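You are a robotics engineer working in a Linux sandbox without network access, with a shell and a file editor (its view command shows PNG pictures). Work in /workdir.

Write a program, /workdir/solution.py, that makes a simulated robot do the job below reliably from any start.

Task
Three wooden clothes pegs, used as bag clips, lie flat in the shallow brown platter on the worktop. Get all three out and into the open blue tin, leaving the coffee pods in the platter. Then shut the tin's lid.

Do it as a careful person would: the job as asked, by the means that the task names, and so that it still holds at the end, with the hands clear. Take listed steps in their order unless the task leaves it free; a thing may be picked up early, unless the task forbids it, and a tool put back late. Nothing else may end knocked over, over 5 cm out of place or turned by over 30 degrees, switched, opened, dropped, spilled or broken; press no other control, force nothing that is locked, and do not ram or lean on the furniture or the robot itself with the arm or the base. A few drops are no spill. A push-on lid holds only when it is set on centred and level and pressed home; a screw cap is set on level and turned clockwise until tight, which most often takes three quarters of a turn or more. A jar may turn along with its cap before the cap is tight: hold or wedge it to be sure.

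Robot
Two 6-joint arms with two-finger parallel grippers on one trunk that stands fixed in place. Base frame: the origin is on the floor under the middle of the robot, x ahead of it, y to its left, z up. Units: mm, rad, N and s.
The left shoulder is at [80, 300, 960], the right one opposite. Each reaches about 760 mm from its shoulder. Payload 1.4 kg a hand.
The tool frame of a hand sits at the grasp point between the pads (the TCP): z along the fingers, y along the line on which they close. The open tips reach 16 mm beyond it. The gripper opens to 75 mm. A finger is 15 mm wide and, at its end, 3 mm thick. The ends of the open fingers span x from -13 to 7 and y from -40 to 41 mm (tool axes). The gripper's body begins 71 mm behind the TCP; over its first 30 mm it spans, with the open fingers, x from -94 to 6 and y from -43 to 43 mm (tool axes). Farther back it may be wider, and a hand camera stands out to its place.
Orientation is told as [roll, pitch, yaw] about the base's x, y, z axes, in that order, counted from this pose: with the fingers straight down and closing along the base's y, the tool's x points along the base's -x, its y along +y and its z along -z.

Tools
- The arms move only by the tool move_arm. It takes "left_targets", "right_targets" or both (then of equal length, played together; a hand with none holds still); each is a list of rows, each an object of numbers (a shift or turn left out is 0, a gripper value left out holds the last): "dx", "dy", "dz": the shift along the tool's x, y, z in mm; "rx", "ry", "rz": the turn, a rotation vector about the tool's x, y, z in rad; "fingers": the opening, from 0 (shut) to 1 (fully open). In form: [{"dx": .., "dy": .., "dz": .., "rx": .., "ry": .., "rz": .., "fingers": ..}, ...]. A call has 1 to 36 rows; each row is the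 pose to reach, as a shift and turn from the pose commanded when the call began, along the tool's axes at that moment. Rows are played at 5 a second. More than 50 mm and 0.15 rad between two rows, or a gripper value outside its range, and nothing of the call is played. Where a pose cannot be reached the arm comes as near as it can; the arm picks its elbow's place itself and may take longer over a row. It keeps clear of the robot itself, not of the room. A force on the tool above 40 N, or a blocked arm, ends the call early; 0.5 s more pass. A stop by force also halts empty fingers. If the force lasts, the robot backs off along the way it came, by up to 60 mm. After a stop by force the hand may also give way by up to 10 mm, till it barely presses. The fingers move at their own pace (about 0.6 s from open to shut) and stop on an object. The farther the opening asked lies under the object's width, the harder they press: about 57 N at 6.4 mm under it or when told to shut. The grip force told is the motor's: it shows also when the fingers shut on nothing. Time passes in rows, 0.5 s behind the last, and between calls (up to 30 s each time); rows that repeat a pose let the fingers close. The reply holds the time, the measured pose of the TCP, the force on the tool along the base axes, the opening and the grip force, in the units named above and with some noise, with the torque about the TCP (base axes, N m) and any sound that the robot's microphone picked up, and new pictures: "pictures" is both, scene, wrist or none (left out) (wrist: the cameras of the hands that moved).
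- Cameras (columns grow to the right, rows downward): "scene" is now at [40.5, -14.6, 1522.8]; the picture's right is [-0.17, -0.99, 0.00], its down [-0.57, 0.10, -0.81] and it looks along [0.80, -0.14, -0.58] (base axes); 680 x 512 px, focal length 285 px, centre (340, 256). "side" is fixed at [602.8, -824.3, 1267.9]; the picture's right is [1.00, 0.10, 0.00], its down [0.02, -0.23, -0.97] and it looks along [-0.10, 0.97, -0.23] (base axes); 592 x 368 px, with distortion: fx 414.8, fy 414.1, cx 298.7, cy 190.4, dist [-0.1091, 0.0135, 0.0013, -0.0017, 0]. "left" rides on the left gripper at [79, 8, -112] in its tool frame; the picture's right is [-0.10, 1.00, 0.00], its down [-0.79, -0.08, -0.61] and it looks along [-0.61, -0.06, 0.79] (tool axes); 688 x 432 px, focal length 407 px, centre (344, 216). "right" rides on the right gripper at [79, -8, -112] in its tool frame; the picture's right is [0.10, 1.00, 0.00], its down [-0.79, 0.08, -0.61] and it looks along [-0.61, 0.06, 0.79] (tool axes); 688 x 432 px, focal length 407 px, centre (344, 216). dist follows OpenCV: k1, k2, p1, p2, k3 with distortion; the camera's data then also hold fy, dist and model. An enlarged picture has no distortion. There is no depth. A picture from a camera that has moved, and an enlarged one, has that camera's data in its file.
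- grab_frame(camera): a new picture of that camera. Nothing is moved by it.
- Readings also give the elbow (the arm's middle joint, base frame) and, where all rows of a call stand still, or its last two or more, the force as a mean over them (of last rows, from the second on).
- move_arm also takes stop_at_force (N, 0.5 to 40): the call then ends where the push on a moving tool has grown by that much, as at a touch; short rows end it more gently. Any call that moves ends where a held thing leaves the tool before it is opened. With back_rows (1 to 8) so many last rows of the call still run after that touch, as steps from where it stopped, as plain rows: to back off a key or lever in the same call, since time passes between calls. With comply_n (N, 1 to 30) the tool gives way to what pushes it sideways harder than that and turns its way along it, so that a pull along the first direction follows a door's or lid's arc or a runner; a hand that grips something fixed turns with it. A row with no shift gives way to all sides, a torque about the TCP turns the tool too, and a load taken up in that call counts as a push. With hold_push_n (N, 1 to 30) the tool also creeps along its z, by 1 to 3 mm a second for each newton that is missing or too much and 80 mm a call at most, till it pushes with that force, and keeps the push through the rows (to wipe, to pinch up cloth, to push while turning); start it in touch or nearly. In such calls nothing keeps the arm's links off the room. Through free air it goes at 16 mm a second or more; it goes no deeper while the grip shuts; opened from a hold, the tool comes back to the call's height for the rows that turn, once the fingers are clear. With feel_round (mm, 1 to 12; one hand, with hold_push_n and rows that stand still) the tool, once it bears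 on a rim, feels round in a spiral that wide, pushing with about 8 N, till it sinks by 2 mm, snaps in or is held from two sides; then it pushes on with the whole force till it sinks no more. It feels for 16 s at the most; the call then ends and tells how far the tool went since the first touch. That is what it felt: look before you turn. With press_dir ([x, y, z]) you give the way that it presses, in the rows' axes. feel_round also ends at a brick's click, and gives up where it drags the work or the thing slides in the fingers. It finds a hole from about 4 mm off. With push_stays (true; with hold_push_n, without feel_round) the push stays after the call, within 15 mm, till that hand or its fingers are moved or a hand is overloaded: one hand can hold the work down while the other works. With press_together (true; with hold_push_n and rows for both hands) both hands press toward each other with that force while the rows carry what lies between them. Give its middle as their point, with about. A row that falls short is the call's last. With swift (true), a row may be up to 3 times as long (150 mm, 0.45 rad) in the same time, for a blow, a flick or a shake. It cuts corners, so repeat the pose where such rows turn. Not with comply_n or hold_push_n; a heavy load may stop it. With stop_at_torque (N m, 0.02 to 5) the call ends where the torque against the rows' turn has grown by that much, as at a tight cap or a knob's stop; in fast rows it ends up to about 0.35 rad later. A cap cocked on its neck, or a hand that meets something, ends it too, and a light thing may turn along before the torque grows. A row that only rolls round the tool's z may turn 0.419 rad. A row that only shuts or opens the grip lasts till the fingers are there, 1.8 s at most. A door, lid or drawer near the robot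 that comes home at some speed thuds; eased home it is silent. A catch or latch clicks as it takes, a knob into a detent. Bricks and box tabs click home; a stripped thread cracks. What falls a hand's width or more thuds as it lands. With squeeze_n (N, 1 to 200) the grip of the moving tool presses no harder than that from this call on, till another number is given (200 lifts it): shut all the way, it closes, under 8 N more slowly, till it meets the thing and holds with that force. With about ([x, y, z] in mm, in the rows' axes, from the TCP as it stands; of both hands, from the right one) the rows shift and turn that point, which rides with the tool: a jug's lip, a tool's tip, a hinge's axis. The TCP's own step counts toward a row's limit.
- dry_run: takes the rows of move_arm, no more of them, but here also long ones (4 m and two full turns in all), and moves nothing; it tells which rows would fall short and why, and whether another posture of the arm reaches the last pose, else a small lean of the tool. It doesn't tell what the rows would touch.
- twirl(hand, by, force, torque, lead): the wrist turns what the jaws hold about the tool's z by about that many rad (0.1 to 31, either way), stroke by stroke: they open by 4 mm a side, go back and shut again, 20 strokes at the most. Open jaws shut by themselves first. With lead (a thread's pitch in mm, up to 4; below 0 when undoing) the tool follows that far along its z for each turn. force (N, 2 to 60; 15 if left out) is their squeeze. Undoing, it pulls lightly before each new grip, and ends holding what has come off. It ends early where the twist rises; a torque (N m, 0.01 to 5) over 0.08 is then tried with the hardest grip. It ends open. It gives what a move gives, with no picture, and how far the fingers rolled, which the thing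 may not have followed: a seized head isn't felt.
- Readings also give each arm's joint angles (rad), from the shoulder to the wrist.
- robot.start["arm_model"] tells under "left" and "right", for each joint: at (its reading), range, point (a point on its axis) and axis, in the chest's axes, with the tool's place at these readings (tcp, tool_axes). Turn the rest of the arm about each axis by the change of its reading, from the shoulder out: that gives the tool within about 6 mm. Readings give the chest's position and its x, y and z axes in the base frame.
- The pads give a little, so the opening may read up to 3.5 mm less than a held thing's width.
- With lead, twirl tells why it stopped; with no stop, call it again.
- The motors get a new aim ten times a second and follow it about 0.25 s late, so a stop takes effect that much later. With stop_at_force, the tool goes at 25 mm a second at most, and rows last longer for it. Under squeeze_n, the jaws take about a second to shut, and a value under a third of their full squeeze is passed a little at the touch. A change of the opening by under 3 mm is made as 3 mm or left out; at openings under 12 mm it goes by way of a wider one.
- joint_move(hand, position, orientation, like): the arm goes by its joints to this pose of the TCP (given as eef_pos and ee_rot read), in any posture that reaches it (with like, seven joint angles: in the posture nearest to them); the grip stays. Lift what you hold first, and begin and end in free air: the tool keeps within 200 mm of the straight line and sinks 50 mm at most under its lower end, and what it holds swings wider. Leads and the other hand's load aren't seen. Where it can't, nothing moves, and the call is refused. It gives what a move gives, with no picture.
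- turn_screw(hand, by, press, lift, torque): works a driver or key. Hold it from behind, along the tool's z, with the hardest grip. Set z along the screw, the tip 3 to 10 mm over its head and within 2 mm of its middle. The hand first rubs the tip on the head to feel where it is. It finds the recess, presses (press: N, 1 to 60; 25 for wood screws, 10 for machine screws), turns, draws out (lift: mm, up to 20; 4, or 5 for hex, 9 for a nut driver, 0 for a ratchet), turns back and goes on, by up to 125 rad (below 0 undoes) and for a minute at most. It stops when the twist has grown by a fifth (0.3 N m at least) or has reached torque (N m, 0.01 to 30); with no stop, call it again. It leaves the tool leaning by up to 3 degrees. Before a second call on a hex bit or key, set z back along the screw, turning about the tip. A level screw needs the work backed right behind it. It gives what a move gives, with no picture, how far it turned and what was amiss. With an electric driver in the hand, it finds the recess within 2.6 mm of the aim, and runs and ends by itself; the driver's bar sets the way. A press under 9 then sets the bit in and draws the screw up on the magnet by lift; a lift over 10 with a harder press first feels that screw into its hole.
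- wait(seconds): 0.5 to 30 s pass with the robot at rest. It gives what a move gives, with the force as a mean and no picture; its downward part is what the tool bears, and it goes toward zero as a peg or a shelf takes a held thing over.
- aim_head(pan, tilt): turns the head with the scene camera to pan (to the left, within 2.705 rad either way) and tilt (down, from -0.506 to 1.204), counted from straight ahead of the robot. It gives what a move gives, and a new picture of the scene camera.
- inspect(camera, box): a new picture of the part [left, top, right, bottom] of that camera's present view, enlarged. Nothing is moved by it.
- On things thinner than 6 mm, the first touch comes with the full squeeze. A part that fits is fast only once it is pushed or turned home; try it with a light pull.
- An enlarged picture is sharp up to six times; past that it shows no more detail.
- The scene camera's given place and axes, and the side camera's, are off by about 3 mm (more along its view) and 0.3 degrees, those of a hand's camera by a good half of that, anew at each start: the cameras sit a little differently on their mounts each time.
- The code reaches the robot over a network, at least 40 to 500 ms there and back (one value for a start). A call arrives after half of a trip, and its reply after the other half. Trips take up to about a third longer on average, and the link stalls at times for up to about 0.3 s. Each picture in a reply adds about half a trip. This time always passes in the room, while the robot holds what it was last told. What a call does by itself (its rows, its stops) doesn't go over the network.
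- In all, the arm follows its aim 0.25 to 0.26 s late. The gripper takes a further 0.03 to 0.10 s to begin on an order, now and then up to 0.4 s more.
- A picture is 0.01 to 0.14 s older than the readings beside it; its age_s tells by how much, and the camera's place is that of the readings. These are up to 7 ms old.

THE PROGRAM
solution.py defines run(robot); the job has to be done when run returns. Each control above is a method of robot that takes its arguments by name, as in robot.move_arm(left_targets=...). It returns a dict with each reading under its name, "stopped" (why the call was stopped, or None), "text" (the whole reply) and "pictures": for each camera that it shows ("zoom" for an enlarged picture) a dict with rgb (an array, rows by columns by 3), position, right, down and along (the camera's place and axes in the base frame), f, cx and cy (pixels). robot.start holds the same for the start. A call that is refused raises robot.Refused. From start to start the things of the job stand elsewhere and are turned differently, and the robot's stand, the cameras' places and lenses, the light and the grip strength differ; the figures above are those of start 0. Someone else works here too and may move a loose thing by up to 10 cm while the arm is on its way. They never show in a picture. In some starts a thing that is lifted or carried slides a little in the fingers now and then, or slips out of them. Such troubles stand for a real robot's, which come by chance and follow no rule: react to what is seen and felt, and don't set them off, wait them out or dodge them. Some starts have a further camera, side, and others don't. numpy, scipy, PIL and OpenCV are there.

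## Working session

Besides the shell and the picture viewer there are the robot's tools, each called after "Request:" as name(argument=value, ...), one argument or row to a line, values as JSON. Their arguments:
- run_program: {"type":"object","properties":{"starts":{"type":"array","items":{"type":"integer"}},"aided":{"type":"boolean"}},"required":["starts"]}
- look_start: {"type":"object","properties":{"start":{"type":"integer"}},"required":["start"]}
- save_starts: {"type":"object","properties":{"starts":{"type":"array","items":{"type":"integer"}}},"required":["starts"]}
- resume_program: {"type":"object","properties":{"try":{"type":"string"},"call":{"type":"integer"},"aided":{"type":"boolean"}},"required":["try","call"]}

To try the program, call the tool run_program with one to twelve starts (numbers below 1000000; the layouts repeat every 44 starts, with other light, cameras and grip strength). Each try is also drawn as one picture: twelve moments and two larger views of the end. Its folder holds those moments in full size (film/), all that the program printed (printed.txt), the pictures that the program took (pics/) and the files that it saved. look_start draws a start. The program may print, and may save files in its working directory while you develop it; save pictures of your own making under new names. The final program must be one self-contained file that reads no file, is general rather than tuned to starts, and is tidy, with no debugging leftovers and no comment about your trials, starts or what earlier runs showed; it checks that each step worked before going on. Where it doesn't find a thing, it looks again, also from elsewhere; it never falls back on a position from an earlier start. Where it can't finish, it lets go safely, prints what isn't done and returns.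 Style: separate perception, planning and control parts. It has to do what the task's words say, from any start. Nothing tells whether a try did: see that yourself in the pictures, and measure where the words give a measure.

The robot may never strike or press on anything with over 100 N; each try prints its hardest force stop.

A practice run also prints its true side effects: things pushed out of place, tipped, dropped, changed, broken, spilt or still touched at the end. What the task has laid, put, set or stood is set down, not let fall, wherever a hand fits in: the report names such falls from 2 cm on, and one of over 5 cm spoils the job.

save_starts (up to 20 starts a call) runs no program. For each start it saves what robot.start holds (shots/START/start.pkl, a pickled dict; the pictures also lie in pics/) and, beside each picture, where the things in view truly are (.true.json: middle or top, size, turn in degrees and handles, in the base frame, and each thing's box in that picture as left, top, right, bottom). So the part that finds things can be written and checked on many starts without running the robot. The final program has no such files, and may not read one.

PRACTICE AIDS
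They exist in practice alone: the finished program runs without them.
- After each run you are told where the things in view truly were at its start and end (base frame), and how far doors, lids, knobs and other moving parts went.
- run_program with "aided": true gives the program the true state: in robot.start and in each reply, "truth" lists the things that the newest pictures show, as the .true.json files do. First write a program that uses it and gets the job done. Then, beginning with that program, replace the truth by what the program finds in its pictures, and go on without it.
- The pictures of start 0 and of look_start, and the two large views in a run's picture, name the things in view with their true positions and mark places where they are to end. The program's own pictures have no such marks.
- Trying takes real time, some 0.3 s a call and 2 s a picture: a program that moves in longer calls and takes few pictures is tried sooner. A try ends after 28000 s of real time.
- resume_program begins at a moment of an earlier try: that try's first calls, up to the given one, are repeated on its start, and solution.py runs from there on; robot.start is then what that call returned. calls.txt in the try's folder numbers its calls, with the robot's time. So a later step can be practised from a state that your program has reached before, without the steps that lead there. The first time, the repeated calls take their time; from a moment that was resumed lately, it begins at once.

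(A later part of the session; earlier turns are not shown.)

```bash
cd /workdir && cat dev/c_plan.py
```

```text
# =============================================================================
# Planning
# =============================================================================

STANCE_PROBE = np.array([0.5, 0.5, 0.5, 0.004, 0.004, 0.004])
STANCE_SCALE = np.array([1.0, 1.0, 1.0, 120.0, 120.0, 70.0])    # mm of travel that a unit is worth
DROPS = (36.0, 70.0, 120.0)                 # height of a peg over the tin's floor at release, best first
JOINT_ROOM = 12.0
BODY_ROOM = 16.0
GRASP_OPENING = 34.0
RELEASE_OPENING = 21.0
WALL_OPENING = 34.0
VIEW_HEIGHT = 58.0
EASY_GRASP = 60.0
IN_PLACE = 28.0
LID_STANDOFF = 26.0
LID_PRESS_SPOT = np.array([68.0, 0.0])      # from the hinge, and along it


@dataclass(frozen=True)
class Plan:
    stances: np.ndarray
    cost: float
    sound: bool                 # within reach and clear of everything
    choice: np.ndarray = None   # the parameters found, to start from when planning again
    held: Peg = None            # the peg as it will sit in the hand, tool frame
    drop: float = 0.0


def blend(stances, parts):
    """Cut each leg between stances into equal parts."""
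    share = (np.arange(parts) / parts)[:, None]
    legs = stances[..., :-1, None, :] + np.diff(stances, axis=-2)[..., None, :] * share
    return np.concatenate([legs.reshape(stances.shape[:-2] + (-1, 6)), stances[..., -1:, :]], -2)


def spaced(arm, stances, step):
    """Stances along a path, after its first, that are about `step` mm or a like turn apart."""
    fine = blend(stances, 40)
    tcps, frames = arm.pose(fine)
    turns = Rotation.from_matrix(frames[1:] @ np.swapaxes(frames[:-1], 1, 2)).magnitude()
    lengths = np.maximum(np.linalg.norm(np.diff(tcps, axis=0), axis=1) / step, turns / min(0.12, step / 180.0))
    along = np.append(0.0, np.cumsum(lengths + 1e-9))
    marks = np.linspace(0.0, along[-1], int(np.ceil(along[-1])) + 1)[1:]
    return np.column_stack([np.interp(marks, along, column) for column in fine.T])


def raised(stance, height):
    return stance + np.append(height * UP, np.zeros(3))


def flatten(*parts):
    return np.concatenate([np.reshape(part, (len(part), -1)) for part in parts], 1)


def body_room(arm, scene, tcp, axes, lid=None):
    """Room at the joints, and round the hand's body, camera and forearm."""
    joints, balls = arm.posture(tcp, axes)
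    distance = np.minimum.reduce([
        scene.ground_distance(balls), scene.platter.wall_distance(balls), scene.appliance_distance(balls),
        scene.small_things_distance(balls), scene.tin.solid_distance(balls), scene.tin.lid_distance(balls, lid)])
    return joints, distance - arm.radii


def body_strain(joints, body):
    return flatten(3.0 * hinge(JOINT_ROOM - joints), hinge(BODY_ROOM - body))


def body_is_clear(joints, body):
    return joints.min() > 0.5 * JOINT_ROOM and body.min() > 0.4 * BODY_ROOM


def furniture_distance(scene, points):
    return np.minimum.reduce([scene.tin.solid_distance(points), scene.tin.lid_distance(points),
                              scene.appliance_distance(points)])


def best_of(residuals, seeds, probe, tries):
    """Refine the most promising seeds and give the best result."""
    costs = np.concatenate([(residuals(batch) ** 2).sum(1) for batch in np.array_split(seeds, 1 + len(seeds) // 100)])
    return min((minimise(residuals, seeds[index], probe) for index in np.argsort(costs)[:tries]), key=lambda r: r[1])


def plan_grasp(arm, scene, peg, hold, seed=None):
    """From a viewing stance down to a grasp about `hold` mm from the peg's middle toward its head.

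    Parameters: hold, azimuth, tilt, lean, and the viewing stance's set-back and tilt.
    """
    others = scene.without(peg)
    fingers, toes = finger_points(GRASP_OPENING), finger_points(GRASP_OPENING)[:4]
    ends = peg.centre + np.outer((-1.0, 1.0), peg.axes[:, 0] * Peg.HALF[0])

    def mismatch(x):
        return wrap(2.0 * (x[:, 1] - peg.yaw)) / 2.0

    def grips(x):
        low = np.column_stack([peg.centre + peg.axes[:, 0] * x[:, :1], x[:, 1:4]])
        toe = carried(toes, *tool_pose(low))
        low[:, 2] += (scene.platter.surface(toe) - toe[..., 2]).max(1)
        high = low.copy()
        high[:, :3] += UP * VIEW_HEIGHT - heading(x[:, 1]) * x[:, 4:5]
        high[:, 4] = x[:, 5]
        return np.stack([high, low], 1)

    def rooms(x):
        tcp, axes = tool_pose(blend(grips(x), 3))
        points = carried(fingers, tcp, axes)
        return (*body_room(arm, scene, tcp, axes), furniture_distance(scene, points),
                others.small_things_distance(points), scene.platter.wall_distance(points))

    def residuals(x):
        joints, body, furniture, neighbours, wall = rooms(x)
        seen = arm.in_picture(*tool_pose(grips(x)[:, 0]), ends)
        return flatten(body_strain(joints, body), hinge(BODY_ROOM - furniture), hinge(6.0 - neighbours),
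                       hinge(2.0 - wall), 0.5 * (x[:, 0] - hold), 3.0 * hinge(np.abs(x[:, 0]) - 21.0),
                       10.0 * mismatch(x), 60.0 * hinge(np.abs(mismatch(x)) - 0.3), 70.0 * x[:, 3],
                       8.0 * (x[:, 2] - 0.7), 0.03 * (x[:, 4] - 15.0), 10.0 * (x[:, 5] - x[:, 2]),
                       12.0 * hinge(np.abs(seen) - 0.85))

    seeds = np.array([(hold, peg.yaw + flip + skew, tilt, 0.0, 30.0, tilt) for flip in (0.0, np.pi)
                      for skew in (-0.4, 0.0, 0.4) for tilt in (-0.7, -0.3, 0.1, 0.4, 0.6, 0.8)])
    x, cost = best_of(residuals, seeds if seed is None else seed[None], (0.5, 0.004, 0.004, 0.004, 0.5, 0.004), 2)
    joints, body, furniture, neighbours, wall = rooms(x[None])
    tcp, axes = tool_pose(grips(x[None])[0])
    skew = mismatch(x[None])[0]
    lying = turn(2, skew) @ peg.axes
    middle = peg.centre + (peg.axes[:, 0] - lying[:, 0]) * x[0]
    sound = (body_is_clear(joints, body) and furniture.min() > 6.0 and neighbours.min() > 0.0 and wall.min() > -4.0
             and abs(skew) < 0.55 and abs(x[3]) < 0.22 and abs(x[0]) < 25.0)
    return Plan(arm.stance(tcp, axes), cost, sound, x, Peg((middle - tcp[1]) @ axes[1], axes[1].T @ lying))


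def plan_release(arm, scene, held, seed=None):
    """From above the tin down into it, so that the held peg ends as low as the hand allows."""
    tin = scene.tin
    fingers, outline = finger_points(RELEASE_OPENING), held.outline()

    def rooms(x):
        tcp, axes = arm.pose(blend(x.reshape(-1, 3, 6), 3))
        finger, peg = carried(fingers, tcp, axes), carried(outline, tcp, axes)
        round_peg = np.minimum(tin.well_distance(peg), tin.lid_distance(peg))
        round_peg[:, -1] = -tin.plan_distance(peg[:, -1]) - Tin.WALL
        return (*body_room(arm, scene, tcp, axes), np.minimum(tin.well_distance(finger), tin.lid_distance(finger)),
                round_peg, peg[..., 2] - Tin.FLOOR)

    def residuals(x, allowed):
        keys = x.reshape(-1, 3, 6)
        joints, body, finger, peg, heights = rooms(x)
        drop = heights[:, -1].mean(1) - Peg.HALF[2]
        return flatten(body_strain(joints, body + 4.0), hinge(7.0 - finger), 0.8 * hinge(13.0 - peg),
                       2.0 * hinge(Tin.RIM - Tin.FLOOR + 16.0 - heights[:, 0].min(1)), hinge(10.0 - heights[:, -1].min(1)),
                       9.0 * drop / allowed, hinge(drop - allowed), 0.2 * (keys[:, 1, 2] - keys[:, ::2, 2].mean(1)),
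                       0.05 * np.diff(keys, axis=1) * STANCE_SCALE * (1, 1, 0.3, 1, 1, 1), 3.0 * keys[..., 4])

    out = heading(arm.bearing(tin.xy))[:2]
    for allowed in DROPS:
        seeds = np.array([np.concatenate([(*(tin.xy + out * shift), Tin.RIM + rise, pitch + 0.002 * rise, swing, roll)
                                          for rise in np.linspace(35.0, allowed - 100.0, 3)])
                          for roll in np.linspace(-1.9, 1.9, 9) for pitch in (0.3, 0.55, 0.8)
                          for swing in (-0.3, 0.0, 0.3) for shift in (-15.0, 15.0)])
        x, cost = best_of(lambda x: residuals(x, allowed), seeds if seed is None else seed[None], np.tile(STANCE_PROBE, 3), 3)
        joints, body, finger, peg, heights = rooms(x[None])
        drop = heights[0, -1].mean() - Peg.HALF[2]
        sound = body_is_clear(joints, body) and finger.min() > 3.0 and peg.min() > 7.0 and drop < allowed + 8.0
        if sound:
            break
    return Plan(x.reshape(3, 6), cost + 4.0 * (allowed - DROPS[0]), sound, x, held, drop)


def outer_points(opening, held=None):
    return finger_points(opening) if held is None else np.vstack([finger_points(opening), held.outline()])


def free_room(arm, scene, stances, points):
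    """Room at the joints, round the hand's body, and round some points that the hand carries through free air."""
    tcp, axes = arm.pose(stances)
    outer = carried(points, tcp, axes)
    return (*body_room(arm, scene, tcp, axes),
            np.minimum.reduce([furniture_distance(scene, outer), scene.ground_distance(outer),
                               scene.platter.wall_distance(outer), scene.small_things_distance(outer)]))


def plan_view(arm, scene, targets, seeds, wishes, held=None):
    """A stance in free air from which the hand's camera has the targets in the clear part of its picture."""
    points = outer_points(GRASP_OPENING, held)

    def residuals(x):
        joints, body, outer = free_room(arm, scene, x, points)
        seen = arm.in_picture(*arm.pose(x), targets)
        return flatten(body_strain(joints - 6.0, body - 12.0), hinge(30.0 - outer),
                       20.0 * hinge(np.abs(seen - (0.0, -0.56)) - (0.65, 0.3)), *wishes(x))

    x, cost = best_of(residuals, seeds, STANCE_PROBE, 3)
    joints, body, outer = free_room(arm, scene, x[None], points)
    return Plan(x[None], cost, body_is_clear(joints, body) and outer.min() > 15.0)


def plan_sighting(arm, scene, targets, work, held=None):
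    """A view of the targets from a stance that is much like the one in which the hand will work."""
    back = -arm.pose(work)[1][:, 2]
    seeds = np.array([work + np.append(back * length + UP * rise, (tilt, 0.0, 0.0))
                      for length in (30.0, 70.0, 110.0, 150.0) for rise in (-30.0, 0.0, 50.0) for tilt in (-0.2, 0.0, 0.2)])
    return plan_view(arm, scene, targets, seeds, lambda x: [(x - work) * (0.025, 0.025, 0.025, 12.0, 12.0, 12.0)], held)


def plan_lookout(arm, scene, middle):
    """A view past the tin, steeply down on the ground round a place."""
    patch = middle + 60.0 * heading(np.arange(6) * np.pi / 3)

    def wishes(x):
        eye = carried(arm.eye[None], *arm.pose(x))
        rays = patch[:, None] + (eye - patch)[:, :, None] * np.linspace(0.1, 0.9, 9)[:, None]
        span = np.linalg.norm(eye[:, 0] - middle, axis=1)
        return [0.3 * hinge(18.0 - np.minimum(scene.tin.solid_distance(rays), scene.tin.lid_distance(rays))),
                0.02 * (span - 300.0), 12.0 * (1.0 - (eye[:, 0, 2] - middle[2]) / span), 2.0 * x[:, 4:]]

    out = heading(arm.bearing(middle))
    seeds = np.array([(*(middle - out * back + UP * rise), pitch, swing, roll) for back in (30.0, 110.0, 190.0)
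                      for rise in (130.0, 220.0) for pitch in (0.3, 0.7) for swing in (-0.4, 0.0, 0.4)
                      for roll in np.linspace(-1.6, 1.6, 5)])
    return plan_view(arm, scene, patch, seeds, wishes)


def plan_transit(arm, scene, begin, end, opening, held=None):
    """A path through free air by way of two stances; a held peg stays over the worktop."""
    points = outer_points(opening, held)

    def stances(x):
        ends = np.broadcast_to(np.array([begin, end]), (len(x), 2, 6))
        return np.concatenate([ends[:, :1], x.reshape(-1, 2, 6), ends[:, 1:]], 1)

    def residuals(x):
        keys = stances(x)
        path = blend(keys, 6)[:, 1:-1]
        joints, body, outer = free_room(arm, scene, path, points)
        overhang = hinge(50.0 - scene.worktop.depth(path)) * (held is not None)
        return flatten(body_strain(joints, body - 10.0), hinge(24.0 - outer), 0.1 * overhang,
                       hinge(200.0 - np.linalg.norm(path[..., :2] - arm.base[:2], axis=-1)),
                       0.03 * np.diff(keys, axis=1) * STANCE_SCALE)

    straight = blend(np.array([begin, end]), 3)[1:3]
    random = np.random.default_rng(0)
    detours = random.normal(size=(160, 1, 6)) * (70, 70, 0, 0.2, 0.2, 0.3) + random.normal(size=(160, 2, 6)) * (40, 40, 0, 0, 0, 0)
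    detours[..., 2:4] += random.uniform(size=(160, 1, 1)) * (170.0, 0.5)
    seeds = np.concatenate([straight[None], straight + detours]).reshape(-1, 12)
    x, cost = best_of(residuals, seeds, np.tile(STANCE_PROBE, 2), 3)
    keys = stances(x[None])[0]
    sound = all(room.min() > min(least, room[[0, -1]].min() - 2.0)
                for room, least in zip(free_room(arm, scene, blend(keys, 20), points), (5.0, 8.0, 8.0)))
    return Plan(keys, cost, sound)


def legs_past_tin(arm, tin, stances, points):
    """A path cut into legs, which are short wherever the hand closes in on the tin; with each, whether it ends near it."""
    fine = blend(stances, 16)
    tcp, axes = arm.pose(fine)
    outer = carried(np.vstack([points, arm.balls[:, :3]]), tcp, axes)
    gaps = np.minimum(tin.solid_distance(outer), tin.lid_distance(outer)).min(1)
    strides, near = np.linalg.norm(np.diff(tcp, axis=0), axis=1), gaps[1:] < 90.0
    cuts = 1 + np.flatnonzero(np.diff(np.cumsum(strides * near * (np.diff(gaps) < 0.5 * strides)) // 40.0))
    return [(leg, flags[-1]) for leg, flags in zip(np.split(fine[1:], cuts), np.split(near, cuts))]


def rest_stance(arm):
    """Drawn back beside the trunk, out of the head camera's view of the worktop."""
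    return np.array([*(arm.base[:2] + (195.0, arm.side * 115.0)), WORKTOP_Z + 150.0, 0.35, 0.0, 0.0])


def plan_shutting(arm, scene, seed=None):
    """Shut fingertips come up behind the lid and follow its arc down onto the tin.

    Parameters: the wrist's angles at the start, half way and the end, and where the tips touch at the start.
    """
    tin, fingers = scene.tin, finger_points(0.0)
    toes = fingers[:, 2] >= 8.0
    margins = np.minimum(0.2 * (8.0 - fingers[:, 2]), 8.0)
    shares = np.append(0.0, np.linspace(0.0, 1.0, 9))
    angles, frames = tin.lid * (1.0 - shares), tin.lid_axes(tin.lid * (1.0 - shares))
    weights = np.column_stack([np.interp(shares, (0.0, 0.5, 1.0), column) for column in np.eye(3)])
    standoff = np.append(LID_STANDOFF, np.zeros(9))

    def stances(x):
        spot = x[:, None, 9:] + (LID_PRESS_SPOT - x[:, None, 9:]) * shares[:, None]
        local = np.concatenate([spot, np.full(spot.shape[:2] + (1,), Tin.LID_MIDDLE[2] + Tin.LID_HALF[2])], -1)
        rows = np.concatenate([tin.pivot + (frames @ local[..., None])[..., 0], weights @ x[:, :9].reshape(-1, 3, 3)], -1)
        beyond = ((carried(fingers[toes], *arm.pose(rows)) - rows[..., None, :3]) * frames[:, None, :, 2]).sum(-1)
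        rows[..., :3] += (standoff - beyond.min(-1))[..., None] * frames[:, :, 2]
        return rows

    def rooms(x):
        tcp, axes = arm.pose(stances(x))
        points = carried(fingers, tcp, axes)
        behind = box_distance((points - tin.pivot) @ frames, Tin.LID_MIDDLE - 12.0 * UP, np.eye(3), Tin.LID_HALF + 12.0 * UP)
        return (*body_room(arm, scene, tcp, axes, angles), np.minimum(behind, tin.lid_distance(points, angles)),
                np.minimum(tin.solid_distance(points), scene.appliance_distance(points)))

    def residuals(x):
        joints, body, lid, others = rooms(x)
        wrist = x[:, :9].reshape(-1, 3, 3)
        return flatten(body_strain(joints, body), 0.6 * hinge(margins - lid), hinge(margins - others),
                       3.0 * np.diff(wrist, axis=1), 6.0 * wrist[:, 2, 1], 4.0 * (wrist[:, 2, 0] - 0.35), wrist[:, 2, 2],
                       0.25 * (x[:, 9] - 66.0), 0.12 * x[:, 10], hinge(np.abs(x[:, 10]) - 28.0), hinge(50.0 - x[:, 9]))

    seeds = np.array([(pitch, swing, roll, pitch, 0.7 * swing, roll, 0.8 * pitch, 0.4 * swing, roll, 66.0, 0.0)
                      for pitch in (0.3, 0.6, 0.9, 1.2) for swing in np.linspace(-1.2, 1.2, 7)
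                      for roll in np.linspace(-1.8, 1.8, 7)])
    x, cost = best_of(residuals, seeds if seed is None else seed[None], [0.004] * 9 + [0.5] * 2, 5)
    joints, body, lid, others = rooms(x[None])
    sound = body_is_clear(joints, body) and lid.min() > -5.0 and others.min() > -2.0
    softness = (0.05 * hinge(np.linalg.norm(tin.xy - arm.base[:2]) - 450.0)) ** 2     # a stretched arm presses weakly
    return Plan(stances(x[None])[0], cost + softness, sound, x)


def shifted(scene, name, shift):
    """The scene after the tin, or the platter with all that lies in it, has slid along the worktop."""
    if name == "tin":
        return replace(scene, tin=replace(scene.tin, xy=scene.tin.xy + shift))
    pegs = [replace(peg, centre=peg.centre + np.append(shift, 0.0) * (scene.platter.radius_of(peg.centre) < Platter.RADIUS))
            for peg in scene.pegs]
    return replace(scene, platter=Platter(scene.platter.xy + shift), pegs=pegs, pods=[Pod(pod.xy + shift) for pod in scene.pods])


def pinch_places(scene, name):
    """Edges by which the tin or platter can be held: the middles, the walls' normals, and the ways into the walls."""
    if name == "platter":
        out, sin, cos = heading(np.arange(24) * np.pi / 12), np.sin(Platter.SLOPE), np.cos(Platter.SLOPE)
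        return np.append(scene.platter.xy, Platter.RIM) + out * Platter.RADIUS, UP * cos - out * sin, -out * cos - UP * sin
    tin, lid = scene.tin, scene.tin.lid_axes()
    places = [(np.append(tin.xy, Tin.RIM) + normal * (Tin.HALF[side % 2] - 1.0), normal, -UP)
              for side in (1, 2, 3) for normal in [heading(tin.yaw + side * np.pi / 2)]]
    places += [(tin.pivot + lid @ (Tin.LID_MIDDLE + (0.0, side * Tin.LID_HALF[1], 0.0)), lid[:, 2], -side * lid[:, 1])
               for side in (-1.0, 1.0)]
    return tuple(map(np.array, zip(*places)))


def plan_slide(arm, scene, name, shift):
    """Pinch an edge of the tin or platter and slide it: approach, hold, half way, arrival, retreat.

    Parameters: which edge, which finger is outside, where along the edge, and the fingers' slant along it.
    """
    fingers = finger_points(WALL_OPENING)
    shares, backs = np.array([0.0, 0.0, 0.5, 1.0, 1.0]), np.array([-34.0, 20.0, 20.0, 20.0, -24.0])
    scenes = [shifted(scene, name, shift * share) for share in shares]
    places = pinch_places(scene, name)

    def poses(x):
        edge, normal, into = (part[np.round(x[:, 0]).astype(int)] for part in places)
        sideways = np.cross(normal, into)
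        along = into * np.cos(x[:, 3:]) + sideways * np.sin(x[:, 3:])
        across = normal * np.sign(x[:, 1:2])
        way = (along + into) / ((along + into) * into).sum(-1, keepdims=True)
        tips = (edge + sideways * x[:, 2:3])[:, None] + np.append(shift, 0.0) * shares[:, None] + way[:, None] * backs[:, None]
        axes = np.repeat(np.stack([np.cross(across, along), across, along], -1)[:, None], len(shares), 1)
        return tips - axes @ TIP, axes

    def rooms(x):
        tcp, axes = poses(x)
        found = []
        for index, now in enumerate(scenes):
            points = carried(fingers, tcp[:, index], axes[:, index])
            walls = np.maximum(now.tin.solid_distance(points), now.tin.well_distance(points) if name == "tin" else -np.inf)
            found.append((*body_room(arm, now, tcp[:, index], axes[:, index]), np.minimum.reduce([
                walls, now.tin.lid_distance(points), now.platter.wall_distance(points), now.appliance_distance(points),
                now.small_things_distance(points), now.ground_distance(points) + 8.0])))
        return [np.stack(part, 1) for part in zip(*found)]

    def residuals(x):
        joints, body, finger = rooms(x)
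        lever = places[0][np.round(x[:, 0]).astype(int), :2] - getattr(scene, name).xy
        return flatten(body_strain(joints, body), hinge(11.0 - finger), 0.06 * lever @ (shift[1], -shift[0]) / np.linalg.norm(shift),
                       0.2 * x[:, 2], hinge(np.abs(x[:, 2]) - 20.0), 5.0 * x[:, 3], 40.0 * hinge(np.abs(x[:, 3]) - 0.9))

    seeds = np.array([(edge, outside, 0.0, slant) for edge in range(len(places[0])) for outside in (-1, 1)
                      for slant in np.linspace(-0.9, 0.9, 7)])
    x, cost = best_of(residuals, seeds, (0.004, 0.004, 0.5, 0.004), 3)
    joints, body, finger = rooms(x[None])
    tcp, axes = poses(x[None])
    DBG['slide'] = (x, [r.min() for r in rooms(x[None])])
    return Plan(arm.stance(tcp[0], axes[0]), cost, body_is_clear(joints, body) and finger.min() > 3.0, x)


def best_arm(arms, planner, *details):
    """The arm for which a planner finds the best plan, and that plan."""
    return min(((arm, planner(arm, *details)) for arm in arms), key=lambda option: (not option[1].sound, option[1].cost))


@dataclass(frozen=True)
class Transfer:
    arm: ArmModel
    peg: Peg
    grasp: Plan
    release: Plan

    def resembles(self, other):
        return (self.arm is other.arm and np.linalg.norm(self.peg.centre - other.peg.centre) < 15.0
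                and abs(self.grasp.choice[0] - other.grasp.choice[0]) < 10.0)


def choose_transfer(arms, scene, failures=(), pegs=None):
    """The easiest way to bring one of the pegs into the tin, or None; ways that have failed count as harder."""
    options = [Transfer(arm, peg, plan_grasp(arm, scene, peg, hold), None)
               for peg in pegs or scene.pegs for arm in arms for hold in (-19.0, 0.0, 19.0)
               if np.linalg.norm(peg.centre - arm.base) < 740.0 and np.linalg.norm(scene.tin.xy - arm.base[:2]) < 700.0]

    def cost(option):
        return (option.grasp.cost + (option.release.cost if option.release else 0.0)
                + 150.0 * sum(option.resembles(failure) for failure in failures))

    best = None
    for option in sorted((option for option in options if option.grasp.sound), key=cost):
        if best is not None and cost(option) + 20.0 > cost(best):
            break
        option = replace(option, release=plan_release(option.arm, scene, option.grasp.held))
        if option.release.sound and (best is None or cost(option) < cost(best)):
            best = option
    return best


def slide_is_free(scene, name, shift):
    """Whether a slide keeps the tin and the platter apart, and off any peg that lies outside."""
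    strays = [peg.outline() for peg in scene.pegs if scene.platter.radius_of(peg.centre) > Platter.RADIUS]
    least = min(12.0, scene.tin.plan_distance(scene.platter.outline()).min() - 1.0)
    return all(now.tin.plan_distance(now.platter.outline()).min() > least
               and all(now.tin.plan_distance(stray).min() > 5.0 if name == "tin" else now.platter.radius_of(stray).min() > 120.0
                       for stray in strays)
               for now in (shifted(scene, name, shift * share) for share in (0.25, 0.5, 0.75, 1.0)))


def stands_safely(scene):
    """Whether the tin and the platter are well on the worktop's free strip."""
    top = scene.worktop
    return (top.depth(scene.platter.xy) > 130.0 and top.depth(scene.tin.xy) > 25.0
            and abs((scene.tin.xy - scene.platter.xy) @ top.along) < Worktop.FREE_SPAN)


def way_home(scene, name, home):
    """The free slide that brings the tin or platter nearest to where it belongs; None if none is needed or helps."""
    astray = home - getattr(scene, name).xy
    if np.linalg.norm(astray) < IN_PLACE:
        return None
    misses = sorted(grid((-30.0, -30.0), (31.0, 31.0), 10.0, 0.0)[..., :2].reshape(-1, 2), key=np.linalg.norm)
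    return next((astray + miss for miss in misses if np.linalg.norm(miss) < np.linalg.norm(astray) - 15.0
                 and slide_is_free(scene, name, astray + miss)), None)


def make_room(arms, scene):
    """The shortest slides, of the tin and then of the platter, that bring the pegs within easy reach."""
    top = scene.worktop
    forward = -top.inward * hinge(top.depth(scene.tin.xy) - 60.0)
    tin_shifts = [np.zeros(2)] + [top.along * aside + forward for aside in np.arange(-7, 8) * 42.0]
    options = [[(name, shift) for name, shift in (("tin", tin_shift), ("platter", -top.inward * pull)) if np.linalg.norm(shift) > 20.0]
               for tin_shift in tin_shifts for pull in (0.0, 50.0, 95.0, 115.0, 135.0)]
    fallback = []
    for slides in sorted(filter(None, options), key=lambda slides: sum(60.0 + np.linalg.norm(shift) for _, shift in slides)):
        scenes = list(accumulate(slides, lambda now, slide: shifted(now, *slide), initial=scene))
        if not (all(slide_is_free(now, *slide) for now, slide in zip(scenes, slides)) and all(map(stands_safely, scenes[1:]))):
            continue
        transfers = list(takewhile(bool, (choose_transfer(arms, replace(scenes[-1], pegs=[peg])) for peg in scenes[-1].pegs[::-1])))
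        if len(transfers) == len(scene.pegs): log('   option', slides, [(t.arm.hand[0], round(t.grasp.cost), round(t.release.drop)) for t in transfers])
        if len(transfers) < len(scene.pegs) or not all(best_arm(arms, plan_slide, now, *slide)[1].sound for now, slide in zip(scenes, slides)):
            continue
        if max(transfer.grasp.cost for transfer in transfers) < EASY_GRASP:
            return slides
        fallback = fallback or slides
    return fallback
```

```bash
cd /workdir && cat dev/d_hand.py; cat dev/x_log.py; cat build.sh
```

```text
# =============================================================================
# Control
# =============================================================================

class Setback(Exception):
    """A step did not work out; the job looks again and tries anew."""


class Hand:
    """Moves one arm along stances, and keeps track of the pose it has been told."""

    ROW_KEYS = ("dx", "dy", "dz", "rx", "ry", "rz")

    def __init__(self, robot, name):
        self.robot, self.name = robot, name
        self.arm = ArmModel(robot.start, name)
        self.reply = robot.start
        self.told = self.reading()
        self.trim = np.zeros(3)     # added to the aim against the soft joints' lag
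        self.adrift = False         # a call was cut short, so `told` is only an estimate
        self.sounds = ""

    def reading(self):
        return read_pose(self.reply, self.name)

    @property
    def pose(self):
        return self.arm.as_true(*self.reading())

    @property
    def stance(self):
        return self.arm.stance(*self.pose)

    @property
    def aimed(self):
        """The stance that the hand has been told, less the trim."""
        tcp, axes = self.told
        return self.arm.stance(*self.arm.as_true(tcp - self.trim, axes))

    @property
    def opening(self):
        return self.reply[self.name + "_grip_width"]

    @property
    def holds_peg(self):
        return 6.0 < self.opening < 16.0

    @property
    def force(self):
        return np.array(self.reply[self.name + "_force"], float)

    def as_told(self, stances):
        return list(zip(*self.arm.as_read(*self.arm.pose(stances))))

    def call(self, rows, **options):
        """Play rows; tells whether they all ran."""
        try:
            self.reply = self.robot.move_arm(**{self.name + "_targets": rows}, **options)
        except self.robot.Refused as refusal:
            raise Setback(f"a move was refused: {refusal}") from None
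        self.sounds += " ".join(line for line in self.reply["text"].splitlines() if line.startswith("heard"))
        return not self.reply["stopped"] and "out of reach" not in self.reply["text"]

    def play(self, poses, dwell=0, opening=None, **options):
        """Go through poses as the motors read them, one a row; tells whether it got to the end."""
        poses = poses + poses[-1:] * dwell
        for first in range(0, len(poses), 36):
            chunk, (tcp, axes) = poses[first:first + 36], self.told
            rows = [dict(zip(self.ROW_KEYS, map(float, (*((p - tcp) @ axes), *Rotation.from_matrix(axes.T @ a).as_rotvec()))))
                    for p, a in chunk]
            if opening is not None:
                for row in rows:
                    row["fingers"] = opening / FULL_OPENING
            if not self.call(rows, **options):
                self.told, self.trim, self.adrift = self.reading(), np.zeros(3), True
                return False
            self.told = chunk[-1]
        return True

    def follow(self, stances, step=25.0, **options):
        """Go through stances in rows of about `step` mm; tells whether it got to the end."""
        rows = spaced(self.arm, np.vstack([self.aimed, stances]), step)
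        return self.play([(tcp + self.trim, axes) for tcp, axes in self.as_told(rows)], **options)

    def reach(self, stances, step=25.0, **options):
        if not self.follow(stances, step, **options):
            raise Setback("the arm did not get there: " + (self.reply["stopped"] or "out of reach"))

    def track(self, stances, step=8.0, gains=(0.7, 0.7, 0.5)):
        """Go through stances in short legs, trimming the aim after each by what the fingertips are off."""
        errs = []
        for stance in spaced(self.arm, np.vstack([self.aimed, stances]), step):
            self.trim = self.trim + gains * (self.aimed[:3] - self.stance[:3])
            if np.linalg.norm(self.trim) > 60.0:
                raise Setback("the hand is held up")
            self.reach([stance], 1.2 * step)
            errs.append(np.round(self.stance[:3] - stance[:3]).astype(int).tolist())
        log('   tracked', len(errs), np.abs(errs).max(0), np.abs(errs[len(errs) // 2:]).max(0), np.round(self.trim))

    def withdraw(self, stances, step=8.0):
        """Leave a tight place from where the hand truly is, going on after an interruption."""
        self.trim = self.told[0] - self.reading()[0]
        for stance in stances:
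            try:
                self.track([stance], step)
            except Setback:
                self.relax()
                self.follow([stance], step)

    def anchor(self, stance):
        """In free air, tell a stance outright, so that the told pose is known again."""
        (tcp, axes), = self.as_told(stance[None])
        try:
            self.reply = self.robot.joint_move(hand=self.name, position=tcp.tolist(), like=list(self.reply[self.name + "_joint angles"]),
                                               orientation=Rotation.from_matrix(axes @ TOOL_DOWN).as_euler("xyz").tolist())
        except self.robot.Refused as refusal:
            log('anchor refused', refusal)
            return
        self.told, self.adrift = (tcp, axes), False

    def nudge(self, shift, step=5.0, **options):
        """Shift the aim without turning the hand."""
        tcp, axes = self.told
        count = max(1, int(np.ceil(np.linalg.norm(shift) / step)))
        self.trim = self.trim + shift
        return self.play([(tcp + np.asarray(shift) * (k + 1) / count, axes) for k in range(count)], **options)

    def settle(self, tip, tolerance=1.5, axes=(1.0, 1.0, 1.0), rounds=3):
        """Trim the aim till the fingertips are at a place, along the chosen base axes."""
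        for _ in range(rounds):
            error = (tip[:3] - self.stance[:3]) * axes
            if np.linalg.norm(error) < tolerance:
                return
            self.nudge(np.clip(error, -8.0, 8.0), dwell=1)

    def relax(self):
        """Have the next move take the trim out of the aim."""
        self.trim = np.zeros(3)

    def grip(self, opening, squeeze=200.0):
        self.call([{"fingers": opening / FULL_OPENING}] * 3, squeeze_n=squeeze)

    def pinch_gently(self, squeeze):
        """Shut on a wall without a jolt."""
        self.call([{"fingers": width / FULL_OPENING} for width in np.arange(self.opening, 13.0, -3.5) for _ in range(2)])
        self.call([{"fingers": 0.0}] * 8, squeeze_n=5.0)
        self.grip(0.0, squeeze)

    def release_gently(self, opening):
        self.grip(0.0, 3.0)
        self.call([{"fingers": width / FULL_OPENING} for width in np.arange(self.opening + 3.5, opening + 3.5, 3.5) for _ in range(3)])

    def touch_down(self, height, doubt=12.0):
        """Sink till the fingertips stop following, about at a height; tells whether they met something."""
        stalled = 0
        for _ in range(16):
            before = self.stance[2]
            stride = float(np.clip(before - height - 4.0, 4.0, 12.0))
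            if before < height - doubt or not self.nudge(-stride * UP, step=4.0, dwell=1):
                return False
            stalled = stalled + 1 if before - self.stance[2] < 1.0 else 0
            if stalled >= (1 if self.stance[2] < height + 5.0 else 2) and self.stance[2] < height + doubt or stalled > 4:
                return self.stance[2] < height + doubt
        return False

    def press_till_click(self, spot):
        """Press down ever harder while holding the fingertips over a spot; tells whether a catch clicked.

        The soft joints give way forward under the load, so the aim is drawn back step by step.
        """
        target = np.append(spot[:3], self.stance[3:])
        aims = [self.arm.stance(*self.arm.as_true(*self.told))]
        start = self.stance
        while "click" not in self.sounds and aims[0][2] - aims[-1][2] < 190.0 and self.force[2] < 32.0:
            drift = np.clip(target - self.stance, -5.0, 5.0) * (1, 1, 0, 1, 1, 0)
            aims.append(aims[-1] + drift - (0.0, 0.0, 7.0, 0.0, 0.0, 0.0))
            if not self.play(self.as_told(blend(np.array(aims[-2:]), 2)[1:]), dwell=1):
                return "click" in self.sounds
            DBG.setdefault('press', []).append((aims[0][2] - aims[-1][2], *self.force, *(self.stance - start)[:3], *np.degrees((self.stance - aims[-1])[3:5])))
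            if np.linalg.norm((self.stance - start)[:2]) > 16.0 or start[2] - self.stance[2] > 25.0:
                break
        self.play(self.as_told(np.array(aims[::-1])))
        return "click" in self.sounds


import pickle, io, contextlib, traceback
np.set_printoptions(precision=1, suppress=True, linewidth=250)
DBG = {}
NOW = [0.0]
def log(*a): print(f'{NOW[0]:.0f}', *a)
JOB = []
def dump():
    sc = JOB[0].scene
    return sc and dict(top=(sc.worktop.inward, sc.worktop.edge), platter=sc.platter.xy, tin=(sc.tin.xy, sc.tin.yaw, sc.tin.lid), pegs=[(p.centre, p.axes) for p in sc.pegs], pods=[p.xy for p in sc.pods], white=dict(JOB[0].eyes.white), err={a.hand: list(a.sightings) for a in JOB[0].arms})
def SNAP(): JOB[0].eyes.zoom(np.append(JOB[0].scene.platter.xy, 900.0), 260.0)
class Recorder:
    def __init__(self, robot):
        self.rd0 = {}; self.robot, self.start, self.Refused, self.pics, self.n, self.last = robot, robot.start, robot.Refused, [], 0, None
    def __getattr__(self, name):
        def call(**k):
            r = getattr(self.robot, name)(**k); self.n += 1; self.rd = r if 'left_eef_pos' in r else getattr(self, 'rd0', {}); self.rd0 = self.rd; NOW[0] = r.get('time_s', NOW[0])
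            if r.get('stopped'): log('   STOP', self.n, r['stopped'])
            for l in r['text'].splitlines():
                if 'out of reach' in l or (l.startswith('heard') and 'click' not in l): log('   !', self.n, l[:150])
            for cam, p in r.get('pictures', {}).items():
                self.pics.append(dict(p, rgb=cv2.imencode('.jpg', p['rgb'], [1, 96, cv2.IMWRITE_JPEG_SAMPLING_FACTOR, cv2.IMWRITE_JPEG_SAMPLING_FACTOR_444])[1], cam=cam, scene=dump(), call=self.n, t=NOW[0], truth=r.get('truth'), reply={k: v for k, v in self.rd.items() if k.startswith(('left', 'right'))}))
            if r.get('pictures') and r.get('truth'):
                t = [(t['centre'][:2], t['yaw']) for t in r['truth'] if t['name'] == 'soda tin']
                if t and (self.last is None or np.abs(np.subtract(t[0][0], self.last)).max() > 2.5): self.last = t[0][0]; log('   TRUE tin', t[0])
            return r
        return call
def run(robot):
    buf = io.StringIO(); R = Recorder(robot)
    try:
        with contextlib.redirect_stdout(buf):
            try: JOB[:] = [Job(R)]; JOB[0].run()
            except Exception: traceback.print_exc(file=buf); raise
    finally:
        open('log.txt','w').write(buf.getvalue()); pickle.dump(R.pics, open('pics.pkl','wb'))
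#!/bin/bash
cd /workdir; (cat dev/a_model.py; echo; echo; cat dev/b_see.py; echo; echo; cat dev/c_plan.py; echo; echo; cat dev/d_hand.py dev/e_job.py dev/x_log.py) > solution.py; python3 -m py_compile solution.py
```

```bash
cd /workdir && cat dev/e_job.py
```

```text
class Eyes:
    """Takes the pictures, and keeps what is known of the scene."""

    HEAD_POSES = [(0.0, 0.85), (-0.45, 0.75), (0.45, 0.75), (0.0, 0.6)]

    def __init__(self, robot, hands):
        self.robot, self.hands = robot, hands
        self.scene = None
        self.head_pose = 0
        self.white = {}
        self.wide = None
        self.views = []
        self.homes = {}             # where the platter and the tin belong
        self.handled = None         # which of them the robot has slid since the last survey

    def note_place(self, name, xy):
        """Where someone else has moved the tin or the platter, its home goes along."""
        home = self.homes.setdefault(name, xy)
        if self.scene is not None and name != self.handled and np.linalg.norm(xy - getattr(self.scene, name).xy) > 25.0:
            self.homes[name] = home + xy - getattr(self.scene, name).xy
            log('  HOME', name, self.homes[name])

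    def zoom(self, centre, reach):
        """An enlarged picture that shows at least `reach` mm round a point, with the arms masked."""
        wide = self.wide
        half = reach * wide.focal / ((centre - wide.position) @ wide.axes[:, 2]) * np.array([4.0 / 3.0, 1.0])
        size = np.array(wide.open.shape[::-1])
        half = np.minimum(half, size / 2)
        middle = np.clip(wide.project(centre), half, size - half)
        box = [int(value) for value in (*(middle - half), *(middle + half))]
        view = View(self.robot.inspect(camera="scene", box=box)["pictures"]["zoom"], wide.white)
        for hand in self.hands:
            view.hide(arm_outlines(hand.arm, *hand.pose, hand.opening), 5)
        return view

    def survey(self):
        """Look with the head camera while the arms rest; turns the head till the tin and the platter are found."""
        for _ in self.HEAD_POSES:
            pan, tilt = self.HEAD_POSES[self.head_pose]
            self.wide = View(self.robot.aim_head(pan=pan, tilt=tilt)["pictures"]["scene"], self.white.get("scene"))
            if self.read_scene():
                return
            self.head_pose = (self.head_pose + 1) % len(self.HEAD_POSES)
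        raise Setback("the tin or the platter is not to be seen")

    def read_scene(self):
        wide, before = self.wide, self.scene
        tins = (find_tin(self.zoom(np.append(xy, Tin.RIM - 20.0), 165.0), before and before.tin) for xy in blue_places(wide)[:2])
        tin = next(filter(None, tins), None)
        if tin is None:
            return False
        wide.hide(tin.outlines(), 1)
        near = platter_place(wide)
        close = self.zoom(np.append(near, Platter.FLOOR), 160.0)
        close.hide(tin.outlines(), 4)
        platter = find_platter(close, near)
        worktop = platter and (before.worktop if before else find_worktop(wide, platter))
        if worktop is None:
            return False
        wide.white = close.white = self.white["scene"] = worktop_colour(wide, worktop)
        self.note_place("platter", platter.xy)
        self.note_place("tin", tin.xy)
        self.handled = None
        known = shifted(before, "platter", platter.xy - before.platter.xy) if before else Scene(worktop, platter, tin)
        self.scene, self.views = updated(replace(known, tin=tin), close, in_platter=True), [close]
        return True

    def search_worktop(self):
        """Look for pegs that lie outside the platter."""
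        view = self.zoom(np.append((self.scene.tin.xy + self.scene.platter.xy) / 2, WORKTOP_Z), 250.0)
        view.hide(self.scene.tin.outlines(), 3)
        self.scene = updated(self.scene, view, in_platter=False)
        self.views.append(view)

    def tin_has_moved(self):
        """Look for the tin with the head camera while an arm is out, and note its new place if it has one."""
        tin = moved_tin(self.zoom(np.append(self.scene.tin.xy, Tin.RIM - 20.0), 200.0), self.scene.tin)
        if DBG['moved'][0] > 150: log('  moved?', tin and (tin.xy - self.scene.tin.xy, round(np.degrees(wrap(tin.yaw - self.scene.tin.yaw))), round(np.degrees(tin.lid))), DBG['moved'])
        if tin is not None:
            self.note_place("tin", tin.xy)
            self.scene = replace(self.scene, tin=tin)
        return tin is not None

    def hand_view(self, hand, held=None):
        view = View(self.robot.grab_frame(camera=hand.name)["pictures"][hand.name], self.white.get(hand.name))
        view.hide(hand_outlines(*hand.reading(), hand.opening), 3)
        if held is not None:
            view.hide([carried(held.outline(), *hand.reading())], 15)
        return view

    def learn_colours(self):
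        for hand in self.hands:
            if hand.name not in self.white:
                self.white[hand.name] = worktop_colour(self.hand_view(hand), self.scene.worktop)

    def sight(self, hand, name, held=None):
        """Find the hand's true pose from its picture of the tin or platter; the corrected view, or None if they disagree."""
        view, scene = self.hand_view(hand, held), self.scene
        tcp, axes = hand.reading()
        if name == "platter":
            view.open &= blue_evidence(view, 1).layer <= 0.0
        tip = tcp + axes @ TIP
        error = sight_hand(tip, tin_score(view, scene.tin) if name == "tin" else platter_score(view, scene), hand.arm.sightings)
        view.correct(tip, error)
        if name == "tin":
            agrees = blue_evidence(view, 1).agreement(scene.tin.outlines()[:2]); DBG['agree'] = agrees; agrees = agrees > 0.5
        else:
            agrees = rim_contrast(view, lightness(view), scene.platter.outline(), 6.0); DBG['agree'] = agrees; agrees = agrees > 0.3
        log('  sight', name, np.round(error[:3]), np.degrees(error[3:]), round(DBG['agree'], 2), DBG['sight'])
        if not agrees:
            return None
        hand.arm.note_sighting(error)
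        return view


class Job:
    """Peg after peg into the tin, then the lid; after every step and setback it draws back and looks again."""

    STEPS = 28
    TRIES = 4
    PEG_SQUEEZE = 25.0
    WALL_SQUEEZE = 30.0

    def __init__(self, robot):
        self.hands = [Hand(robot, name) for name in ("left", "right")]
        self.arms = [hand.arm for hand in self.hands]
        self.eyes = Eyes(robot, self.hands)
        self.stowed = 0
        self.tries = Counter()
        self.latched = False
        self.failures = []

    @property
    def scene(self):
        return self.eyes.scene

    @property
    def missing(self):
        return PEG_COUNT - self.stowed - len(self.scene.pegs)

    def hand_of(self, arm):
        return self.hands[self.arms.index(arm)]

    def travel(self, hand, goal, opening, held=None):
        """Go through free air to a stance, keeping an eye on the tin while near it."""
        hand.relax()
        widest = max(opening, hand.opening)
        path = plan_transit(hand.arm, self.scene, hand.stance, goal, widest, held)
        if not path.sound: log('  unsound transit', round(path.cost))
        for leg, near in legs_past_tin(hand.arm, self.scene.tin, path.stances, outer_points(widest, held)):
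            hand.reach(leg, opening=None if held else opening)
            if near and self.eyes.tin_has_moved():
                raise Setback("the tin has been moved")

    def approach(self, hand, name, work, opening, held=None):
        """Go to a stance at the tin or platter, by way of one where the hand's camera finds the hand's true pose."""
        thing = getattr(self.scene, name)
        targets = thing.rim_corners() if name == "tin" else np.array([work[:3], np.append(thing.xy, Platter.FLOOR)])
        sighting = plan_sighting(hand.arm, self.scene, targets, work, held)
        log('  viewpoint', sighting.sound, round(sighting.cost), sighting.stances[0] - work)
        self.travel(hand, sighting.stances[0] if sighting.sound else work, opening, held)
        if self.eyes.sight(hand, name, held) is None:
            raise Setback(f"the {name} is not where it was")

    def rest(self, hand):
        stance = rest_stance(hand.arm)
        if np.linalg.norm(hand.stance[:3] - stance[:3]) > 45.0 and self.scene is not None:
            self.travel(hand, stance, hand.opening)
        if hand.adrift:
            hand.anchor(stance)

    def draw_back(self):
        """From the starting pose straight away from the worktop, and up to the resting stance."""
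        for hand in self.hands:
            back = hand.stance
            back[0] = hand.arm.base[0] + 215.0
            hand.follow([back, rest_stance(hand.arm)], opening=GRASP_OPENING)

    def look(self):
        """Survey the scene; while a peg is missing, search the worktop and look behind the tin with a hand's camera."""
        for hand in self.hands:
            self.rest(hand)
        self.eyes.survey()
        self.eyes.learn_colours()
        if self.missing > 0:
            self.look_behind(in_platter=True)
        if self.missing > 0:
            self.eyes.search_worktop()
        if self.missing > 0:
            self.look_behind(in_platter=False)
        self.stowed = max(0, self.stowed + min(self.missing, 0))

    def look_behind(self, in_platter):
        middle = blind_spot(self.scene, self.eyes.views, in_platter)
        if middle is None:
            return
        arm, lookout = best_arm(self.arms, plan_lookout, self.scene, middle)
        log('lookout', arm.hand, middle, lookout.sound, round(lookout.cost), lookout.stances[0])
        if lookout.sound:
            hand = self.hand_of(arm)
            self.travel(hand, lookout.stances[0], GRASP_OPENING)
            view = self.eyes.sight(hand, "platter")
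            if view is not None:
                view.hide(self.scene.tin.outlines(), 4)
                self.eyes.scene = updated(self.scene, view, in_platter)
            self.rest(hand)

    def pick(self, hand, peg, grasp):
        """Take a peg and lift it; gives the grasp as it was made."""
        self.travel(hand, grasp.stances[0], GRASP_OPENING)
        view = self.eyes.sight(hand, "platter")
        seen = view and confirm_peg(view, self.scene.platter, peg)
        others = self.scene.without(peg)
        self.eyes.scene = others if seen is None else replace(others, pegs=others.pegs + [seen])
        if seen is None:
            raise Setback("the peg is not where it was")
        grasp = plan_grasp(hand.arm, self.scene, seen, grasp.choice[0], grasp.choice)
        log('  refit', seen.centre - peg.centre, round(np.degrees(seen.yaw - peg.yaw)), grasp.sound, round(grasp.cost), grasp.choice)
        high, low = grasp.stances
        poised = low + (high - low) * 0.25
        try:
            hand.track([high, poised], step=12.0)
            hand.settle(np.append(low[:2], poised[2]))
            touched = hand.touch_down(low[2])
            log('  touch', touched, hand.stance[:3] - low[:3])
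            hand.grip(0.0, self.PEG_SQUEEZE)
            log('  grip', hand.opening)
            if not hand.holds_peg:
                hand.grip(GRASP_OPENING)
        finally:
            hand.withdraw([high], step=15.0)
        self.eyes.scene = others
        if not hand.holds_peg:
            raise Setback("the fingers did not get the peg")
        return grasp

    def deliver(self, hand, held, release):
        """Carry the peg over the tin and into it, following the tin if it is moved."""
        for attempt in range(self.TRIES):
            release = plan_release(hand.arm, self.scene, held, None if attempt else release.choice)
            if not release.sound or not hand.holds_peg:
                break
            try:
                self.approach(hand, "tin", release.stances[0], RELEASE_OPENING, held)
                release = plan_release(hand.arm, self.scene, held, release.choice)
                log('  release', release.sound, round(release.cost), 'drop', round(release.drop))
                if release.sound:
                    self.travel(hand, release.stances[0], RELEASE_OPENING, held)
                    self.stow(hand, release)
                    return
            except Setback as setback:
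                log("Setback:", setback)
        raise Setback("the peg did not get into the tin")

    def stow(self, hand, release):
        """Lower the peg into the tin and let it go."""
        above, half_way, deep = release.stances
        try:
            hand.track([half_way, deep])
            log('  deep', hand.stance[:3] - deep[:3], hand.opening)
            if self.eyes.tin_has_moved() and self.scene.tin.plan_distance(carried(release.held.outline(), *hand.pose)).max() > 0.0:
                raise Setback("the tin has been moved")
            if not hand.holds_peg:
                raise Setback("the peg has slipped from the fingers")
            hand.grip(RELEASE_OPENING)
            self.stowed += 1
        finally:
            hand.withdraw([half_way, above] if hand.stance[2] < half_way[2] else [above], step=10.0)

    def put_back(self, hand, grasp):
        """Lay a peg down where it was taken from."""
        high, low = grasp.stances
        self.travel(hand, high, GRASP_OPENING, grasp.held)
        self.eyes.sight(hand, "platter", grasp.held)
        try:
            hand.track([low + (high - low) * 0.25], step=12.0)
            hand.touch_down(low[2])
            hand.grip(GRASP_OPENING)
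        finally:
            hand.withdraw([high], step=15.0)

    def move_peg(self, transfer):
        hand = self.hand_of(transfer.arm)
        log('peg', hand.name, transfer.peg.centre, round(transfer.grasp.choice[0]), round(transfer.grasp.cost), round(transfer.release.cost), round(transfer.release.drop))
        self.failures.append(transfer)
        grasp = self.pick(hand, transfer.peg, transfer.grasp)
        self.failures.pop()
        try:
            self.deliver(hand, grasp.held, transfer.release)
        finally:
            if hand.holds_peg:
                self.put_back(hand, grasp)

    def slide(self, name, shift):
        """Pinch the tin or platter by an edge and slide it along the worktop."""
        arm, plan = best_arm(self.arms, plan_slide, self.scene, name, shift)
        log('slide', name, shift, arm.hand, plan.sound, round(plan.cost), plan.choice)
        if not plan.sound:
            raise Setback(f"the {name} cannot be reached")
        hand, (approach, hold, half_way, arrival, retreat) = self.hand_of(arm), plan.stances
        self.approach(hand, name, approach, WALL_OPENING)
        self.travel(hand, approach, WALL_OPENING)
        try:
            hand.track([hold], step=7.0)
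            hand.settle(hold, tolerance=3.0, rounds=2)
            self.eyes.handled = name
            log('  at edge', hand.stance[:3] - hold[:3])
            hand.pinch_gently(self.WALL_SQUEEZE)
            log('  pinch', hand.opening, hand.stance[:3] - hold[:3])
            if name == "platter" and hand.opening < 2.5:
                raise Setback("the fingers did not get the platter's rim")
            hand.nudge(6.0 * UP)        # takes some weight off, so that it doesn't tip
            hand.track([half_way, arrival], step=12.0, gains=(0.6, 0.6, 0.12))
            log('  slid', hand.stance[:3] - arrival[:3])
        finally:
            if self.eyes.handled:
                self.eyes.scene = shifted(self.scene, name, hand.stance[:2] - hold[:2])
                hand.release_gently(WALL_OPENING)
            hand.withdraw([hand.stance + retreat - arrival], step=10.0)

    def shut_lid(self):
        """Swing the lid down with shut fingertips and press it till its catch clicks."""
        arm, plan = best_arm(self.arms, plan_shutting, self.scene)
        hand = self.hand_of(arm)
        log('shut', hand.name, plan.sound, round(plan.cost))
        hand.grip(0.0, 15.0)
        self.approach(hand, "tin", plan.stances[-1], 0.0)
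        plan = plan_shutting(arm, self.scene, plan.choice)
        self.travel(hand, plan.stances[0], 0.0)
        low, hand.sounds = plan.stances[-1], ""
        self.tries["lid"] += 1
        try:
            hand.reach(plan.stances[:-1], step=6.0)
            hand.settle(plan.stances[-2])
            hand.reach([raised(low, 12.0)], step=6.0)
            touched = hand.touch_down(low[2] + 3.0)
            log('  touch', touched, hand.stance[:3] - low[:3])
            if not touched and "click" not in hand.sounds:
                raise Setback("the fingertips did not come down on the lid")
            DBG['press'] = []
            self.latched = hand.press_till_click(hand.stance)
            log('  pressed', self.latched, hand.stance[:3] - low[:3], 'pitch', round(low[3], 2), len(DBG['press']), np.round(DBG['press'][-1:]))
        finally:
            self.eyes.scene = replace(self.scene, tin=replace(self.scene.tin, lid=0.0))
            hand.withdraw([raised(hand.stance, 35.0)], step=12.0)

    def step(self):
        """Look, and do the next thing that is needed; tells whether there was any."""
        self.look()
        scene = self.scene
        log('scene', scene.tin.xy, round(np.degrees(scene.tin.yaw)), round(np.degrees(scene.tin.lid)), scene.platter.xy, [np.round(p.centre[:2]).tolist() for p in scene.pegs], len(scene.pods), 'stowed', self.stowed)
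        if scene.pegs and scene.tin.lid > 1.0:
            transfer = choose_transfer(self.arms, scene, self.failures)
            slides = make_room(self.arms, scene) if transfer is None else []
            if transfer is not None:
                self.move_peg(transfer)
                return True
            if slides:
                self.slide(*slides[0])
                return True
        for name, home in self.eyes.homes.items():
            shift = way_home(scene, name, home)
            if shift is not None and self.tries[name] < self.TRIES:
                self.tries[name] += 1
                self.slide(name, shift)
                return True
        self.latched = self.latched and scene.tin.lid < 0.2
        if scene.pegs or self.latched or self.tries["lid"] >= self.TRIES:
            return False
        self.shut_lid()
        return True

    def left_undone(self):
        if self.scene is None:
            return ["the tin and the platter were not found"]
        items = [f"the {name} is not back in its place" for name, home in self.eyes.homes.items()
                 if np.linalg.norm(getattr(self.scene, name).xy - home) > 45.0]
        if self.scene.pegs:
            items.append(f"{len(self.scene.pegs)} peg(s) still lie outside the tin")
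        if self.missing > 0:
            items.append(f"{self.missing} peg(s) could not be found")
        if not self.latched:
            items.append("the lid is not shut")
        return items

    def run(self):
        self.draw_back()
        for _ in range(self.STEPS):
            try:
                if not self.step():
                    break
            except Setback as setback:
                log("Setback:", setback)
        for hand in self.hands * 2:
            try:
                self.rest(hand)
            except Setback as setback:
                log("Setback:", setback)
        undone = self.left_undone()
        print("Not done: " + "; ".join(undone) if undone else "The pegs are in the tin and its lid is shut.")
```

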